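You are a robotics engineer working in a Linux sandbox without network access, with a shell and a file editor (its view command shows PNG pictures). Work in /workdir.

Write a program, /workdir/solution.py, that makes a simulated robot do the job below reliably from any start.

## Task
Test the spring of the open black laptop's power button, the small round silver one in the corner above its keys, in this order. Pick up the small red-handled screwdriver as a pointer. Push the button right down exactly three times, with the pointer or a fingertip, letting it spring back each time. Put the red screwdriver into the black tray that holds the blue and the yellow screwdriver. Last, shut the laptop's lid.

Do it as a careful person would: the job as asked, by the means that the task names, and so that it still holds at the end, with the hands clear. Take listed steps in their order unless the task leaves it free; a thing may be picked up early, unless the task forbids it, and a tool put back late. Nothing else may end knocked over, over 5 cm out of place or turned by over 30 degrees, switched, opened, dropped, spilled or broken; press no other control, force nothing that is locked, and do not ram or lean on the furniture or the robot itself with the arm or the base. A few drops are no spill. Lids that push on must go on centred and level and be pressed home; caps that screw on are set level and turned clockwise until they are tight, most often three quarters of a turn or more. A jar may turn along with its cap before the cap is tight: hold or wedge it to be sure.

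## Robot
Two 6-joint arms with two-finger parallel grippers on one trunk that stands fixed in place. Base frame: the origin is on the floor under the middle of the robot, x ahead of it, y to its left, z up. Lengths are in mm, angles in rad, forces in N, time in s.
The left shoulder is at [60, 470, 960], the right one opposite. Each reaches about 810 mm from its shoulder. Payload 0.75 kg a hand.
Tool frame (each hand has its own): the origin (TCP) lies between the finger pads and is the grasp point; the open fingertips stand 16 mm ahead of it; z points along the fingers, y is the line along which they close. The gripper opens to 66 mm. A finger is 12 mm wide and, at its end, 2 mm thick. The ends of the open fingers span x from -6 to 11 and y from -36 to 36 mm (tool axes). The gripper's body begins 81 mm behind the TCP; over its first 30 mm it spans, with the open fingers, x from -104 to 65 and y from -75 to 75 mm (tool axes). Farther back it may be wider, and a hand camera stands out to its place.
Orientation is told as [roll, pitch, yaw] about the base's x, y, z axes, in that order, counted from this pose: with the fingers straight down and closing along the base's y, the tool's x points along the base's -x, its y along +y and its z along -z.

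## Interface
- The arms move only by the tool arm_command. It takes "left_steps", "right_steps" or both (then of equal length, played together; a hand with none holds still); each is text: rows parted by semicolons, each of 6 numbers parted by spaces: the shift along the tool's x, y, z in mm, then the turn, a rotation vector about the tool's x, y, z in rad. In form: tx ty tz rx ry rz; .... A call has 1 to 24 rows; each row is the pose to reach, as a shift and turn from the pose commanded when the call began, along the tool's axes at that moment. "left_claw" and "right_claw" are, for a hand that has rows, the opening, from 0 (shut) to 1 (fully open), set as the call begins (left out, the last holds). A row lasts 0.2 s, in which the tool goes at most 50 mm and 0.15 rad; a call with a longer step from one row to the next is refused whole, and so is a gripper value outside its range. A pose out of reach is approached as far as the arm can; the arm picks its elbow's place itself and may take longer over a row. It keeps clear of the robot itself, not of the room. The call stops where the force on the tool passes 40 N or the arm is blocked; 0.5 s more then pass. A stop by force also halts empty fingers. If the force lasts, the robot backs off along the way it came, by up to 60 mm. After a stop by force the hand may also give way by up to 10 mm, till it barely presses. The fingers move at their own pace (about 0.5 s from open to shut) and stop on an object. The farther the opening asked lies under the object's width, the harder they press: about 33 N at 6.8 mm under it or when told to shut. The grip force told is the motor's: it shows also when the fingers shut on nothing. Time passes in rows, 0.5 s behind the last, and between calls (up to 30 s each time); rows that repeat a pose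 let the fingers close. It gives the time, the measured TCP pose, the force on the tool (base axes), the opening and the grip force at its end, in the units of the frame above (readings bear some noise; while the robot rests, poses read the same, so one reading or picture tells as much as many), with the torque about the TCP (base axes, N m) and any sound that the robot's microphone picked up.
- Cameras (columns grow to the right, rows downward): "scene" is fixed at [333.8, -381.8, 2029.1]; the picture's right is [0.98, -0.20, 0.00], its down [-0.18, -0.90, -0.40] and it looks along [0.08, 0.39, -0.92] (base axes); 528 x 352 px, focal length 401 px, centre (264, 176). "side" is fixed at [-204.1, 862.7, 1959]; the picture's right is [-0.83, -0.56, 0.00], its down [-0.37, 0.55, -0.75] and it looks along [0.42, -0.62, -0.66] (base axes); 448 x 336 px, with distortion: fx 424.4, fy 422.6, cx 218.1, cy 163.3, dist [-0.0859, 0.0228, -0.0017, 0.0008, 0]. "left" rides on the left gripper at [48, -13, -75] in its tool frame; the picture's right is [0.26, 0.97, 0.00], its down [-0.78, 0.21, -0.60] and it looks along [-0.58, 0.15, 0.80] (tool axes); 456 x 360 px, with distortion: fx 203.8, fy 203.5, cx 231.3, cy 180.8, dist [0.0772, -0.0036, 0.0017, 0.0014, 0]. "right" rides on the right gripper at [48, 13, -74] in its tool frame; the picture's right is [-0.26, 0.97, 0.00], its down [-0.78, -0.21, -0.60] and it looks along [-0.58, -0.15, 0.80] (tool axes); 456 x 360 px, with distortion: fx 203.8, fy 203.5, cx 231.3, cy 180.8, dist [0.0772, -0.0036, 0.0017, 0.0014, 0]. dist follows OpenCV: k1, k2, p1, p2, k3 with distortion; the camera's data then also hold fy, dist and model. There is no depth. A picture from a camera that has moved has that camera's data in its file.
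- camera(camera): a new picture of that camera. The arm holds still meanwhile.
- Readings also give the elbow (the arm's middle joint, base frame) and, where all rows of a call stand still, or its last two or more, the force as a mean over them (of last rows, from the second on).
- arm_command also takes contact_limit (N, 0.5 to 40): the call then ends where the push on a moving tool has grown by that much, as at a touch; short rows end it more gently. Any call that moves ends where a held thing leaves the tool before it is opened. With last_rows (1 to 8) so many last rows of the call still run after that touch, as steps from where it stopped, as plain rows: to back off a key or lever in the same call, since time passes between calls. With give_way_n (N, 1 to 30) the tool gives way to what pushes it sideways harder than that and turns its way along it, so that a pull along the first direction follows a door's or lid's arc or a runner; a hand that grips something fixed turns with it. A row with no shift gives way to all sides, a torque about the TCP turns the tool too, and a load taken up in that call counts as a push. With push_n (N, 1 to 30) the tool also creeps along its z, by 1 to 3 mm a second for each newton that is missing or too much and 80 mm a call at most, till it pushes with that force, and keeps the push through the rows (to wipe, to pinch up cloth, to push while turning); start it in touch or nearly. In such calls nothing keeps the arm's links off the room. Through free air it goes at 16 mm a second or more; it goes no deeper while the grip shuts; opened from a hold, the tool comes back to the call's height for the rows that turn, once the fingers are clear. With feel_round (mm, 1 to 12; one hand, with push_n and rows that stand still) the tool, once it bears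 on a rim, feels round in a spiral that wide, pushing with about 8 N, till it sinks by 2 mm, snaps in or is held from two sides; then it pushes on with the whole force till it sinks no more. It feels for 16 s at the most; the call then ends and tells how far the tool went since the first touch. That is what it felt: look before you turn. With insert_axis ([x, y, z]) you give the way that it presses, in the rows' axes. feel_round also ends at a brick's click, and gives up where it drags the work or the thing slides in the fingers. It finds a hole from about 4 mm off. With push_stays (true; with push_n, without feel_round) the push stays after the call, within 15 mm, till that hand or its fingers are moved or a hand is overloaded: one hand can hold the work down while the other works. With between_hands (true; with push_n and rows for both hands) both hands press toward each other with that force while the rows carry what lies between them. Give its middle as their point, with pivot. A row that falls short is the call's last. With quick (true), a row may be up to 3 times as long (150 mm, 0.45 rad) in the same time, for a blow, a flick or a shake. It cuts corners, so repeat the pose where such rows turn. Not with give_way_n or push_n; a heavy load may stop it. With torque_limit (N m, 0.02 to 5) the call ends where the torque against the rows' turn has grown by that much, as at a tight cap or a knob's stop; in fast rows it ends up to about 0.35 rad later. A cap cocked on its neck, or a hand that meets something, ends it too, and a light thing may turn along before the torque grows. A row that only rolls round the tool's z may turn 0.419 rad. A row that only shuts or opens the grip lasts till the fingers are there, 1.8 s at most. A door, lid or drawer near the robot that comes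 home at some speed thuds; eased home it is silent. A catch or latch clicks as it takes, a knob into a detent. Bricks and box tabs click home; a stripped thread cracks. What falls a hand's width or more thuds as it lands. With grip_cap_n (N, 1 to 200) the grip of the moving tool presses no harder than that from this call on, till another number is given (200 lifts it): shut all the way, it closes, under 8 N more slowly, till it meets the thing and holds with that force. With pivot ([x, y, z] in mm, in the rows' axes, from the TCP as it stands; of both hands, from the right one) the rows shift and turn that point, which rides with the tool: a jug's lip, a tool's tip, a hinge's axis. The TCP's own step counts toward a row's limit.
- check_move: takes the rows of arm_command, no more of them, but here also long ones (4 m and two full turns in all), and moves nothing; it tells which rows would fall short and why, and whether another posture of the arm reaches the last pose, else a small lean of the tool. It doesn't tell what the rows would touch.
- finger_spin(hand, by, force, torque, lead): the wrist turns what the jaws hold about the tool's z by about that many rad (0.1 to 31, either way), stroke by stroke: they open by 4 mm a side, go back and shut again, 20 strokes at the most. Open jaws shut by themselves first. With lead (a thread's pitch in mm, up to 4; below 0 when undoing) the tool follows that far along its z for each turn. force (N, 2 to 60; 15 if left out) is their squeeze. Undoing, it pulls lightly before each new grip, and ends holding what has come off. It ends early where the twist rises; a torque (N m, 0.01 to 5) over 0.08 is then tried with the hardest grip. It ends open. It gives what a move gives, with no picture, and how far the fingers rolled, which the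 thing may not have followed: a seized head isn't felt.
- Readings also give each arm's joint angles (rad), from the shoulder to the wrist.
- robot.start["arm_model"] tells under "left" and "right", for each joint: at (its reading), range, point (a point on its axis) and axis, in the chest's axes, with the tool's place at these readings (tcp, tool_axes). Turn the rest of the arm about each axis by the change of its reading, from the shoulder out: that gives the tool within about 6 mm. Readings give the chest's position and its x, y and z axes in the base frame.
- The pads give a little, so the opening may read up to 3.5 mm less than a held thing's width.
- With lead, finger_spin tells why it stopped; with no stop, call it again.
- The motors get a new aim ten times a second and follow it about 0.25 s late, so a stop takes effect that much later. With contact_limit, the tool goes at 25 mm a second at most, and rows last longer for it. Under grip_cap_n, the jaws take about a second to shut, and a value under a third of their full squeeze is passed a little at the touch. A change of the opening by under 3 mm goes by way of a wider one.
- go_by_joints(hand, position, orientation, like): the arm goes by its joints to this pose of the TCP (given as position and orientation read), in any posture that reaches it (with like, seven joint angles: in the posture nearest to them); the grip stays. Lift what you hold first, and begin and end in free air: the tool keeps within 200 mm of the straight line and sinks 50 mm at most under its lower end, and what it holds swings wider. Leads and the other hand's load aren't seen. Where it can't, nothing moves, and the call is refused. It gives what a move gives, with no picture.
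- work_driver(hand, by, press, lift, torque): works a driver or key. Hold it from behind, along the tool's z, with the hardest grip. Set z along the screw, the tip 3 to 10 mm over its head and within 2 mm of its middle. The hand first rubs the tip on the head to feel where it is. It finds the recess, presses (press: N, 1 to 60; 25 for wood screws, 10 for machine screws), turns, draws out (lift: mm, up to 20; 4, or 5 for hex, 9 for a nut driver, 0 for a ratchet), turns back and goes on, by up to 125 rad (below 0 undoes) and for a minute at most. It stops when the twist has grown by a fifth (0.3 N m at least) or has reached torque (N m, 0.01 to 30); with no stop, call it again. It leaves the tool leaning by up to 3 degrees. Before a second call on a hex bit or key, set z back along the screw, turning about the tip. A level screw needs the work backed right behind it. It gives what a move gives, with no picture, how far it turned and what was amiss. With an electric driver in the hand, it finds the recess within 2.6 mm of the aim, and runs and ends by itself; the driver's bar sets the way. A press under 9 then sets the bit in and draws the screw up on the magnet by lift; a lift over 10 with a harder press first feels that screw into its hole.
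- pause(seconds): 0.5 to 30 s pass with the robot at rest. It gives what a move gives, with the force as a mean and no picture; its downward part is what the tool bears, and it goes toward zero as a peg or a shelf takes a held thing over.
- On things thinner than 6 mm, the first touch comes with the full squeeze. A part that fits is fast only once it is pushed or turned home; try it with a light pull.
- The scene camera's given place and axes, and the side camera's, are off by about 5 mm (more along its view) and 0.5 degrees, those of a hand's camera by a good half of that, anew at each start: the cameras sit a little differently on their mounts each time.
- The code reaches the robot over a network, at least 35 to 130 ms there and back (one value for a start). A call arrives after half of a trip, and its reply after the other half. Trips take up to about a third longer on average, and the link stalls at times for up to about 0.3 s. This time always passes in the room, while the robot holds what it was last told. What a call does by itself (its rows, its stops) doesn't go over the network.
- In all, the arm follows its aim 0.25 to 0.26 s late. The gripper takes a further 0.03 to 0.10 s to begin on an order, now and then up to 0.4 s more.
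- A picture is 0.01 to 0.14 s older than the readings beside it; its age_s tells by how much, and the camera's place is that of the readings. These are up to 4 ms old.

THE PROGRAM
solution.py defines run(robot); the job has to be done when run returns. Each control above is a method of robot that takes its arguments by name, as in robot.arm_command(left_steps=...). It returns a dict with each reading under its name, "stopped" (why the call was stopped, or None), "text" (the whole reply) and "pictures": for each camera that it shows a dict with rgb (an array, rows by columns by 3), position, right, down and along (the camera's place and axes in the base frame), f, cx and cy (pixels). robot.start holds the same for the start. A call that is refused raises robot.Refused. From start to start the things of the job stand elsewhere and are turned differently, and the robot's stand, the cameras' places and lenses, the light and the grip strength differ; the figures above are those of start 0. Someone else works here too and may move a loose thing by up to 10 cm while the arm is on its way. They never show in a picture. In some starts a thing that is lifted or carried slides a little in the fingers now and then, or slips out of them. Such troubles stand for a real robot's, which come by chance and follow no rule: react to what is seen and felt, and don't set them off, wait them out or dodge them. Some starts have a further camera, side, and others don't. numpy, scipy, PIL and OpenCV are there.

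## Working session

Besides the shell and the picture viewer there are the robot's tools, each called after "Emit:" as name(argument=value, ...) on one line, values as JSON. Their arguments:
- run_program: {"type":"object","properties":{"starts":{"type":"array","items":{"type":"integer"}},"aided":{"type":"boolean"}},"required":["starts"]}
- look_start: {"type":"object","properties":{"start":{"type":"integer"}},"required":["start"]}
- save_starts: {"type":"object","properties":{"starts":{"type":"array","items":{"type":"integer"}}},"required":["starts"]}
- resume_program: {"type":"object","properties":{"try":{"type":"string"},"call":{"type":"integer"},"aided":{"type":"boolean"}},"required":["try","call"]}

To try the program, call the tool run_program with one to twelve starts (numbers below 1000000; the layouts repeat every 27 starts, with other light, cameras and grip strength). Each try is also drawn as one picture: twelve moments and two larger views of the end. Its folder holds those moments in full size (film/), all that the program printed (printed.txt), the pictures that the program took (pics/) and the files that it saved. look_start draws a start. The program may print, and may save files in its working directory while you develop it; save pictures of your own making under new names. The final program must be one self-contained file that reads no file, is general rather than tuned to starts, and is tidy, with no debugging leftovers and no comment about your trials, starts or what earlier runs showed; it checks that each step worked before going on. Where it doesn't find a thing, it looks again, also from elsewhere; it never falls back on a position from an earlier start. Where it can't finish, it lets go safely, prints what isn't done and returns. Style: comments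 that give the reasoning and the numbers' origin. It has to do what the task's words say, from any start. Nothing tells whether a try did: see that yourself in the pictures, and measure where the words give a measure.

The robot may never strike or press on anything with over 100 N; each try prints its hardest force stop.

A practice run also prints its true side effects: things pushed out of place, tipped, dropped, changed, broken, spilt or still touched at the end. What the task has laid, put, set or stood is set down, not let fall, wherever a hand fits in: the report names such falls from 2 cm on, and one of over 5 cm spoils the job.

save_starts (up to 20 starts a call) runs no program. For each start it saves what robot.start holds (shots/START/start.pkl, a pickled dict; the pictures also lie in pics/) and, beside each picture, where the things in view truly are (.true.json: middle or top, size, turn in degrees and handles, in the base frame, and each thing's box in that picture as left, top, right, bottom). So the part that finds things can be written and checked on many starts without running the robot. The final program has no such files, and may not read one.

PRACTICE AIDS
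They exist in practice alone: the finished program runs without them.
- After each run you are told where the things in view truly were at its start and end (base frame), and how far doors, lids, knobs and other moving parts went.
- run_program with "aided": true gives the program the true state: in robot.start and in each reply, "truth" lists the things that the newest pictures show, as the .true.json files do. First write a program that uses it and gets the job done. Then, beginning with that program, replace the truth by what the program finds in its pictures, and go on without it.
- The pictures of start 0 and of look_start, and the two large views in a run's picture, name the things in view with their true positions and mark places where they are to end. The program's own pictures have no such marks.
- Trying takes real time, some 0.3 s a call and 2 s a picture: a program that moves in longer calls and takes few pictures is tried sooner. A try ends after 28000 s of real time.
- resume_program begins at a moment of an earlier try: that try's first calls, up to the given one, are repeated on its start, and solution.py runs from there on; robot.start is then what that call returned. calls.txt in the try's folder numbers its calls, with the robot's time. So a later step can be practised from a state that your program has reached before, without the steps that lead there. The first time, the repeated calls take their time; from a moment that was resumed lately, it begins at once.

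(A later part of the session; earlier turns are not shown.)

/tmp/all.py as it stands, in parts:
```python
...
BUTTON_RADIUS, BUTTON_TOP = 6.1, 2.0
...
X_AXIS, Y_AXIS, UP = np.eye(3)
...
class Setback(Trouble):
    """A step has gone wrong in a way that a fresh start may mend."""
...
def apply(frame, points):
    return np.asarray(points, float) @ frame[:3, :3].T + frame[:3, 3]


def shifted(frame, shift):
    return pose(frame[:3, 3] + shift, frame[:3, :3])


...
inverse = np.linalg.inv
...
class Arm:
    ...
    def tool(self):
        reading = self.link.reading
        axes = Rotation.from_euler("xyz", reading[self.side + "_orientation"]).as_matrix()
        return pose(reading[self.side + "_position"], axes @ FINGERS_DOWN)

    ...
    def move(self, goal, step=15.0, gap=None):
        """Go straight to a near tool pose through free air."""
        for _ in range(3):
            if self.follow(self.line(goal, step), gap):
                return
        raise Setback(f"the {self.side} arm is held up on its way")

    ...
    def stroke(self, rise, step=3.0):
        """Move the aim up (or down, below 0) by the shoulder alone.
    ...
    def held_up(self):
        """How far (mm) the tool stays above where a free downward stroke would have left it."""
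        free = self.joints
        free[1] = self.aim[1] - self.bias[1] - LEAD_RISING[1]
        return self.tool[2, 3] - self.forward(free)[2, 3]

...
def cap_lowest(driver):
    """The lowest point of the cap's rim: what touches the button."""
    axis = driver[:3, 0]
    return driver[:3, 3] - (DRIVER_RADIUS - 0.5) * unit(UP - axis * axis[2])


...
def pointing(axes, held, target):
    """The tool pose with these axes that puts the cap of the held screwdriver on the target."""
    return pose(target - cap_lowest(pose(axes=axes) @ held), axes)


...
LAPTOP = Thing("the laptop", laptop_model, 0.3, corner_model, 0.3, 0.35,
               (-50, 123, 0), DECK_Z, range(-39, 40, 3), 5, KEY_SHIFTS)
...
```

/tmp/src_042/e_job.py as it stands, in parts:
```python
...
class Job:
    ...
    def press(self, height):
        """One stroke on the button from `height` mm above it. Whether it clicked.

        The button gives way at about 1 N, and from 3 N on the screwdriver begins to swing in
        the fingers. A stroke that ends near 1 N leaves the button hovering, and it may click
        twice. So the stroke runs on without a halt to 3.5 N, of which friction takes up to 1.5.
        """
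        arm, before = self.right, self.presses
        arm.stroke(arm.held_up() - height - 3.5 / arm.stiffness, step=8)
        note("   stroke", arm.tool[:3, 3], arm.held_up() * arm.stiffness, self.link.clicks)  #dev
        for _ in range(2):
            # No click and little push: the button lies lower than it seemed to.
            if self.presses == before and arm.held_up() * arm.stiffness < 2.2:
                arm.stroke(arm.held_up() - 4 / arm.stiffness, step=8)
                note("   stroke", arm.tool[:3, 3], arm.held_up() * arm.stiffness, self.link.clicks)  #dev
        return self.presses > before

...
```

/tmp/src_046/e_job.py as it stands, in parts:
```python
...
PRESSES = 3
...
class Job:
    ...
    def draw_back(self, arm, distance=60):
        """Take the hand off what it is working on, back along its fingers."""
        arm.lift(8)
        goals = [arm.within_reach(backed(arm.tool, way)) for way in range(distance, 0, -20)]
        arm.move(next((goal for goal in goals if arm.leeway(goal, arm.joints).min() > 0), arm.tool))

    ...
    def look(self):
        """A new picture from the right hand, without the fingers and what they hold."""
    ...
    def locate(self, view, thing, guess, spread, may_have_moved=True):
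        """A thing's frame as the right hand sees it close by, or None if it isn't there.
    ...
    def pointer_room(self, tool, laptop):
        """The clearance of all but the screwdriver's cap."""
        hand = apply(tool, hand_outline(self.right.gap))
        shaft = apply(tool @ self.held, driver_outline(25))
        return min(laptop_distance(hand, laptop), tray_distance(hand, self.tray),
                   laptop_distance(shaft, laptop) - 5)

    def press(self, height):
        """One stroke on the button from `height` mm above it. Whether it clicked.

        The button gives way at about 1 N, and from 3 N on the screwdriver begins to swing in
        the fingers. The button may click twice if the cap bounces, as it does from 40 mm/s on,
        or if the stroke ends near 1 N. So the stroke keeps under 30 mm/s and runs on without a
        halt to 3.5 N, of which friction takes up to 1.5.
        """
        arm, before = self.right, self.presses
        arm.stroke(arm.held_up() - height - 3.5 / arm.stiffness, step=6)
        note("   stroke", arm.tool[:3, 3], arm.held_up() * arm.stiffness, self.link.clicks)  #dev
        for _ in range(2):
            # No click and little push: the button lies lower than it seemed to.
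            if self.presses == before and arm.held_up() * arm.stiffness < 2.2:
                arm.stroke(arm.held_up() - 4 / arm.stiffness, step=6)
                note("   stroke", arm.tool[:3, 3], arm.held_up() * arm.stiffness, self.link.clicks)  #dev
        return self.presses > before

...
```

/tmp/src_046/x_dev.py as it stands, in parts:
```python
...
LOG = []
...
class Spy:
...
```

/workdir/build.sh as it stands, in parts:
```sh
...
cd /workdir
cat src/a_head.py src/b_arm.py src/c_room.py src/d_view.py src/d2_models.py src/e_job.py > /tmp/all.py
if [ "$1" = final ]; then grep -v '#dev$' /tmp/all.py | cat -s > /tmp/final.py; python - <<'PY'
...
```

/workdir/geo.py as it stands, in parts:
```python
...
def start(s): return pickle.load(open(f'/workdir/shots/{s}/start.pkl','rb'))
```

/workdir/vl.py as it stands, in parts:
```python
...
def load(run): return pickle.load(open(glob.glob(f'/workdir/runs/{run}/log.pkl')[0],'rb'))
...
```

```bash
cd /workdir && python - <<'E'
import glob,re
for d in sorted(glob.glob('runs/047*')):
    L=[l.split() for l in open(d+'/calls.txt')]
    t=[float(l[1]) for l in L]; n=[l[3][0] for l in L]
    s=' '.join('%s%.1f'%(k,b-a) if k=='a' else 'C' for k,a,b in zip(n[1:],t,t[1:]))
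    i=[k for k in range(38,75)]
    print(d[-3:], ' '.join(('%d:'%(k+2) if k%5==3 else '')+('%.1f'%(t[k+1]-t[k]) if n[k+1]=='a' else 'C') for k in range(38,min(78,len(t)-1))))
E
for d in runs/04[456]*; do echo $d $(grep "heard" $d/notes.txt | cut -c1-60 | tr '\n' ' ' | sed 's/ *!! None//g; s/heard: //g'); done
```

```text
513 40:5.2 C 5.2 C 4.8 45:C 5.9 C 4.4 C 50:4.9 1.2 C 5.7 1.1 55:C 5.7 1.2 1.4 1.2 60:2.3 4.8 4.6 3.0 C 65:2.8 C 2.9 C 2.4 70:C 2.9 C 1.9 C 75:2.4 1.3 1.4 1.4 1.4
514 40:C 5.5 1.0 C 6.9 45:1.1 1.2 C 7.1 1.1 50:1.2 2.4 5.0 4.0 C 55:2.8 C 2.9 C 2.5 60:1.4 1.3 C 2.4 2.4 65:1.6 1.7 4.8 4.6 1.1 70:C 5.7 C C 9.6 75:2.7 C C 6.8 4.6
515 40:1.1 1.2 C 5.7 1.2 45:1.1 C 4.9 1.2 1.2 50:2.3 5.0 2.7 C 2.9 55:C 2.9 C 2.4 1.3 60:1.4 1.4 C 2.2 1.6 65:1.5 1.8 4.8 3.6 C 70:5.5 C C 9.4 4.2 75:C C 7.1 4.6 4.6
516 40:C 5.2 C 4.3 C 45:5.4 C 6.6 C 7.4 50:0.9 1.2 C 5.7 1.0 55:1.2 C 6.0 1.1 1.1 60:2.4 5.0 4.5 1.0 C 65:3.0 C 2.8 C 2.3 70:1.4 1.3 1.4 1.3 C 75:2.1 1.4 1.5 1.8 2.3
517 40:3.3 C 2.1 C 2.2 45:1.4 1.4 1.4 1.6 1.6 50:1.8 1.2 C C C 55:10.9 4.6 3.0 C 5.1 60:C 4.3 C 5.6 C 65:5.0 C 4.9 1.2 1.2 70:1.2 C 6.0 1.2 1.2 75:C 4.7 1.2 1.2 2.4
518 40:1.0 1.1 C 5.9 1.1 45:C 6.8 1.1 1.2 2.4 50:4.9 3.9 C 3.0 C 55:3.2 C 2.3 1.4 1.3 60:1.4 C 2.3 2.0 1.5 65:1.8 5.0 4.6 1.1 C 70:5.3 C C 9.1 2.8 75:C C 6.8 4.6 4.5
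519 40:4.6 2.6 C 5.0 C 45:4.4 C 5.5 C 4.8 50:C 6.5 1.2 1.4 1.3 55:C 7.6 1.4 C 6.5 60:1.2 1.3 2.4 4.9 4.6 65:1.4 C 3.2 C 2.3 70:C 2.8 C 2.4 1.4 75:1.4 C 2.3 1.6 1.6
520 40:C 4.5 C 4.8 C 45:5.6 1.1 1.2 C 5.9 50:1.0 C 6.0 1.0 1.4 55:2.4 5.2 2.8 C 3.2 60:C 3.0 C 2.0 C 65:2.5 1.4 1.5 C 2.1 70:1.7 1.6 1.8 4.9 4.6 75:1.2 C 5.3 C C
521 40:5.3 C 4.9 C 5.3 45:1.2 1.5 1.2 C 6.6 50:1.2 1.2 C 4.8 C 55:5.4 1.2 1.3 1.3 2.4 60:4.8 4.0 C 3.1 C 65:2.8 C 2.6 1.3 1.4 70:C 2.4 1.4 1.5 1.8 75:4.8 4.7 1.6 C 5.2
522 40:C 4.9 C 5.3 1.2 45:1.2 C 6.2 1.2 C 50:6.3 C 6.3 1.0 1.2 55:2.4 5.1 4.0 C 3.1 60:C 3.1 C 2.9 1.5 65:1.4 1.4 C 2.2 2.4 70:1.6 1.8 4.9 4.6 1.2 75:C 5.5 C C 9.1
523 40:1.0 C 5.3 C 4.6 45:C 4.9 C 5.2 C 50:6.8 1.3 1.4 1.3 C 55:5.8 1.2 1.7 C 4.4 60:C 6.3 1.2 1.5 1.2 65:2.5 4.8 4.7 2.4 C 70:3.2 C 2.8 C 2.3 75:1.4 1.5 1.4 C 2.4
524 40:C 5.7 1.2 1.4 C 45:6.4 1.2 1.5 1.2 C 50:6.2 1.2 1.4 1.3 2.4 55:5.0 4.7 2.2 C 2.9 60:C 2.9 C 2.0 C 65:2.4 1.4 1.5 C 2.3 70:1.9 1.6 1.9 2.5 C 75:6.1 C C 9.1 2.2
runs/044_start408 [74] ['click'] [78] ['click'] [83] ['click'] [84] ['click']
runs/044_start412 [99] ['click'] [102] ['click'] [107] ['click']
runs/044_start414 [90] ['click'] [93] ['click'] [98] ['click']
runs/044_start415 [128] ['click'] [134] ['click'] [138] ['click']
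runs/044_start418 [72] ['click'] [75] ['click'] [78] ['click']
runs/045_start409 [97] ['click'] [103] ['click'] [106] ['click']
runs/045_start412 [95] ['thud, thud']
runs/045_start415 [66] ['click'] [70] ['click'] [74] ['click']
runs/045_start418 [63] !! stopped in row 13 (right hand): the held thing le
runs/045_start439 [97] ['thud, thud']
runs/046_start412 [131] ['click'] [134] ['click'] [137] ['click']
runs/046_start418 [111] ['click'] [115] ['click'] [118] ['click']
runs/046_start439 [129] ['click'] [133] ['click'] [136] ['click']
```

```bash
cd /workdir && cat > solution.py <<'E'
def run(robot):
    for l in robot.start["text"].splitlines():
        if l.startswith(("heard", "right_pos", "right_force", "right_joint a", "clock")): print(l)
E
```

```text
(no output)
```

Emit:
resume_program(try="047_start513", call=56)

```text
start 513: the program ran to its end; ended at 145 s after 0 calls; force stops 0; side effects: driver red is still touched; picture: runs/048_start513/film.png
truly, at the start (base frame, mm): precision screwdriver middle [631.0, -293.0, 887.0], turned -150.0 degrees; screwdriver tray top [544.0, -124.0, 884.0], turned 95.0 degrees; laptop lid middle [533.0, 200.0, 1017.0], turned to 85.3 degrees (shut 0.0, open 120.0); edge connector strip middle [498.0, 391.0, 881.0], turned -114.0 degrees; scrubbing brush middle [497.0, 700.0, 922.0], turned 0.0 degrees; memory board middle [589.0, 441.0, 881.0], turned 2.0 degrees; laptop middle [434.0, 193.0, 894.0], turned -86.0 degrees; plastic offcut middle [453.0, -174.0, 922.0], turned 40.0 degrees; coax socket middle [638.0, 420.0, 885.0], turned -76.0 degrees
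truly, at the end (base frame, mm): precision screwdriver middle [482.0, 109.0, 956.0], turned -148.0 degrees; laptop power button middle [529.0, 77.0, 905.0], slid to 1.1 (shut 0.0, open 1.0); screwdriver tray top [544.0, -124.0, 884.0], turned 95.0 degrees; laptop lid middle [533.0, 200.0, 1017.0], turned to 85.2 degrees (shut 0.0, open 120.0); antenna lead middle [463.0, 8.0, 868.0]; repair mat middle [572.0, 191.0, 881.0], turned -106.0 degrees; laptop middle [434.0, 193.0, 894.0], turned -86.0 degrees; precision screwdriver middle [543.0, -86.0, 891.0], turned 92.0 degrees; switch board middle [665.0, -7.0, 884.0], turned -146.0 degrees; spindle motor middle [684.0, -24.0, 891.0], turned -90.0 degrees; screwdriver tray middle [544.0, -124.0, 900.0], turned 91.0 degrees; plastic offcut middle [710.0, 70.0, 884.0], turned -89.0 degrees; precision screwdriver middle [544.0, -138.0, 891.0], turned 92.0 degrees; notched board middle [714.0, 149.0, 881.0], turned -90.0 degrees; plastic offcut middle [729.0, 62.0, 892.0], turned -69.0 degrees; tuner can middle [685.0, -66.0, 888.0], turned -86.0 degrees
truly, parts that move: laptop lid turns from 0 (shut) to 120 (open) degrees: 85.3 at the start, 85.2 to 85.3 on the way, 85.2 at the end; disk eraser switch turns from -22 (shut) to 22 (open) degrees: -22 at the start, -22 to -22 on the way, -22 at the end; laptop power button slides from 0 (shut) to 1 (open) mm: 1.1 at the start, 1.1 to 1.1 on the way, 1.1 at the end
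clock: 144.8
right_position: [497.3, 85.3, 929.1]
right_force: [-16.3, -15.4, 7.8]
right_joint angles: [0.784, 0.84, 0.0, 1.033, 1.056, 0.508, -2.244]
heard: click, click
```

```bash
cd /workdir && cat runs/038_start416/printed.txt | head; cat runs/039_start416/printed.txt | head; python - <<'E'
import pickle
for r,c in (('037_start416',80),('030_start220',65),('020_start0',69)):
    L=pickle.load(open(f'runs/{r}/log.pkl','rb'))
    print(r,L[c][1]); 
    for k in (c-1,c): print('   ',L[k][0],L[k][2]['clock'],L[k][2].get('right_position'),L[k][2].get('right_joint angles'),L[k][2].get('right_force'))
E
```

```text
Traceback (most recent call last):
  File "solution.py", line 1733, in run
    job=restored(robot); arm=job.right
  File "solution.py", line 1729, in restored
    if k!="arms": setattr(job,k,v)
                  ~~~~~~~^^^^^^^^^
replay 1 2.509865017913993
no room
037_start416 {'right_steps': '5.12014 3.36385 2.99055 -0.00737 0.00686 0.00491; 10.24397 6.77466 5.92097 -0.01475 0.01373 0.00981; 15.37086 10.23200 8.79089 -0.02212 0.02059 0.01472; 20.50016 13.73545 11.59995 -0.02950 0.02745 0.01963; 20.50016 13.73545 11.59995 -0.02950 0.02745 0.01963'}Traceback (most recent call last):
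  File "<stdin>", line 5, in <module>
KeyError: 'clock'
```

```bash
cd /workdir && cat > t68.py <<'E'
import glob,re
import numpy as np
rows=[]
for f in sorted(glob.glob('runs/0[234]*/notes.txt')):
    if 'strokes.txt' in ' '.join(glob.glob(f[:-9]+'*')): continue
    L=open(f).read().splitlines()
    held=[(i,[float(x) for x in re.findall(r'-?\d+\.\d*',l.split('held',1)[1])]) for i,l in enumerate(L) if re.match(r'\[\d+\]\s+held \d',l)]
    ptr=None;k=0
    for i,l in enumerate(L):
        if ' pointer (' in l: ptr=[float(x) for x in l.split('(')[1].rstrip(')').split()]
        m=re.match(r'\[(\d+)\]\s+stroke \[(.*)\] (\S+) (\d+)',l)
        if m:
            prev=L[i-1]
            n=prev.count('click') if '!!' in prev and prev.startswith('[%s]'%m.group(1)) else 0
            p=np.array(m.group(2).split(),float)
            b=[h for j,h in held if j<i][-1]; a=[h for j,h in held if j>i]
            if not a: continue
            a=a[0];k+=1
            rows.append((f.split('/')[1],k,n,float(m.group(3)),np.hypot(p[0]-60,p[1]+470),a[5]-b[5],b[1],b[3],b[5],*ptr[:3]))
A=np.array([r[1:] for r in rows]); np.set_printoptions(precision=2,suppress=True,linewidth=200)
for r in rows:
    if r[2]>1: print(r)
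for k in (1,2,3): s=A[:,0]==k; print(k,s.sum(),'swing',np.percentile(A[s,4],[5,25,50,75,95]),'F',np.percentile(A[s,2],[5,50,95]))
print('lever',np.percentile(A[:,3],[0,10,25,50,75,90,100]))
for lo,hi in ((0,2),(2,2.5),(2.5,3),(3,9)):
    s=(A[:,2]>=lo)&(A[:,2]<hi)&(A[:,0]<3); print(lo,hi,s.sum(),np.percentile(A[s,4],[5,25,50,75,95]))
lay={}
for r in rows: lay.setdefault(int(r[0].split('start')[1])%27,[]).append(r[4:5]+r[9:])
for l in sorted(lay): print(l,np.median(lay[l],axis=0),end=' | ')
E
python t68.py; grep -n "def pointer_axes" -A32 src/*.py | cut -d- -f3- | head -70
```

```text
('020_start0', 8, 2, 2.2, np.float64(713.2412845594399), 0.40000000000000036, 36.2, 6.7, 6.5, 65.0, 25.0, -50.0)
('030_start220', 2, 2, 3.33, np.float64(647.1337806049071), -0.6000000000000001, 37.4, 5.3, 2.9, 55.0, 34.0, -50.0)
('037_start416', 3, 2, 2.25, np.float64(614.8083034572646), -2.0, 33.6, 7.7, 1.1, 58.0, 28.0, -35.0)
1 118 swing [-0.2   0.    0.1   0.48  1.91] F [1.   2.   2.63]
2 118 swing [-0.2   0.    0.2   0.6   2.46] F [1.74 2.79 3.57]
3 116 swing [-0.4   0.3   1.05  2.8   7.  ] F [1.84 2.67 3.36]
lever [501.98 541.42 570.21 583.5  644.04 716.92 733.42]
0 2 68 [-0.2  -0.1   0.1   0.4   1.96]
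2 2.5 79 [-0.2   0.    0.2   0.6   2.13]
2.5 3 51 [-0.2  0.   0.1  0.6  2.9]
3 9 37 [-0.22  0.    0.2   0.6   1.74]
0 [719.49  61.    28.   -35.  ] | 1 [575.09  61.    26.5  -40.  ] | 2 [612.74  62.5   25.   -30.  ] | 3 [567.73  61.    25.   -30.  ] | 4 [645.25  61.    25.   -35.  ] | 5 [575.97  58.    28.   -35.  ] | 6 [651.01  61.    34.   -30.  ] | 7 [542.11  61.    28.   -30.  ] | 8 [606.8  61.   25.  -30. ] | 9 [576.83  59.    28.   -35.  ] | 10 [719.44  61.    28.   -35.  ] | 11 [613.44  55.    29.5  -37.5 ] | 12 [583.5  61.   28.  -30. ] | 13 [573.25  61.    28.   -35.  ] | 14 [721.25  52.    29.5  -42.5 ] | 15 [541.01  61.    25.   -30.  ] | 16 [571.12  65.    30.   -50.  ] | 17 [572.01  61.    25.   -32.5 ] | 18 [537.43  61.    28.   -35.  ] | 19 [505.45  61.    28.   -32.5 ] | 20 [644.18  61.    25.   -37.5 ] | 21 [612.27  61.    25.   -30.  ] | 22 [543.37  61.    25.   -30.  ] | 23 [616.06  61.    28.   -35.  ] | 24 [574.39  61.    25.   -35.  ] | 25 [573.96  61.    28.   -35.  ] | 26 [582.04  64.    25.   -35.  ] | src/c_room.py:70:def pointer_axes(azimuth, dip, roll):
    """Tool axes for fingers that point `dip` below level, cap side down, and then rolled."""
    return turn(z=azimuth) @ turn(y=dip - np.pi / 2) @ FINGERS_DOWN @ turn(z=roll)


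def pointing(axes, held, target):
    """The tool pose with these axes that puts the cap of the held screwdriver on the target."""
    return pose(target - cap_lowest(pose(axes=axes) @ held), axes)


def standing_off(tool, distance):
    """A pose on the way in to a pointing pose.

    The target shows only 7 degrees from the picture's edge, so for a first look, from
    beyond 100 mm, the hand is turned toward it.
    """
    return backed(tool, distance) @ pose(axes=turn(0.06, 0.14) if distance > 100 else None)
```

```bash
cd /workdir && python - <<'E'
from ed import sub
s=open('src/e_job.py').read()
s=s.replace("arm.stiffness, step=6)","arm.stiffness, step=8)")
open('src/e_job.py','w').write(s)
E
grep -n "step=8" src/e_job.py
cat > dev/click6.py <<'E'

def experiment(job, height):
    arm=job.right; seen=job.laptop
    def cap(): return apply(inverse(seen), cap_lowest(arm.tool @ job.held)) - BUTTON_TOP * UP
    def see():
        nonlocal seen
        l=job.locate(job.look(),LAPTOP,seen,4,may_have_moved=False)
        if l is not None: seen=l
        return l is not None
    axes=arm.tool[:3,:3].copy(); first=job.held[2,0]
    out=open("strokes.txt","a")
    for k in itertools.count():
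        if arm.link.reading["clock"]>UNTIL: job.draw_back(arm,100); raise Done()
        aim=np.array([-0.5,-0.7])
        if k%8==0 or np.linalg.norm(cap()[:2]-aim)>2.5 or RNG.random()<0.3:
            arm.move(pointing(axes,job.held,apply(seen,(*(aim+RNG.uniform(-1,1,2)),BUTTON_TOP+10))),step=10)
        if k%8==0:
            if not see(): print("lost"); break
            if job.pointer_room(shifted(arm.tool,-cap()[2]*UP),seen)<1 or abs(job.held[2,0]-first)>SWING: break
            if np.linalg.norm(cap()[:2]-aim)>2.5:
                arm.move(pointing(axes,job.held,apply(seen,(*aim,BUTTON_TOP+10))),step=10)
        if not QUEUE: QUEUE.extend(RNG.permutation(len(VARIANTS)))
        v=QUEUE.pop(); down,up=VARIANTS[v]
        c0=cap(); n=job.link.clicks; h0=arm.held_up()
        down(arm,lambda:cap()[2]); h1=arm.held_up(); n1=job.link.clicks-n; c1=cap()
        up(arm); n3=job.link.clicks-n-n1
        print(k,0,v,*np.round(c0,1),round(h0,1),n1,n3,round(h1*arm.stiffness,2),*np.round(c1,1),round(57.3*(job.held[2,0]-first),1),round(arm.stiffness,2),file=out,flush=True)
        del LOG[1:-1]
    job.draw_back(arm,100)
    if arm.link.reading["clock"]>UNTIL-170: raise Done()
    raise Setback("again")
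class Done(Exception): pass
Job.press=experiment; PRESSES=10**6; QUEUE=[]
def run(robot):
    global RNG
    RNG=np.random.default_rng(int(robot.start["pictures"]["scene"]["rgb"].sum()))
    robot=Spy(robot); job=Job(robot); robot.job=job
    try: job.run()
    except Done: pass
    except Exception: traceback.print_exc(file=__import__("sys").stdout)
def plain(step,force=3.5):
    return lambda arm,height: arm.stroke(arm.held_up()-height()-force/arm.stiffness,step=step)
def slow(step,force=3.5):
    def down(arm,height):
        arm.stroke(arm.held_up()-height()+5,step=12)
        rise=arm.held_up()-height()-force/arm.stiffness
        arm.stroke(rise,step=max(step,abs(rise)/18.9))
    return down
def lift(step): return lambda arm: arm.lift(12,step=step)
E
cat > dev/v1.py <<'E'
UNTIL=1000; SWING=0.16
VARIANTS=[(d,u) for d in (plain(8),plain(6),slow(3),slow(1.8)) for u in (lift(60),lift(10))]
E
./build.sh && cat dev/click6.py dev/v1.py >> solution.py && python -m py_compile solution.py
```

```text
497:        arm.stroke(arm.held_up() - height - 3.5 / arm.stiffness, step=8)
502:                arm.stroke(arm.held_up() - 4 / arm.stiffness, step=8)
1715 solution.py
```

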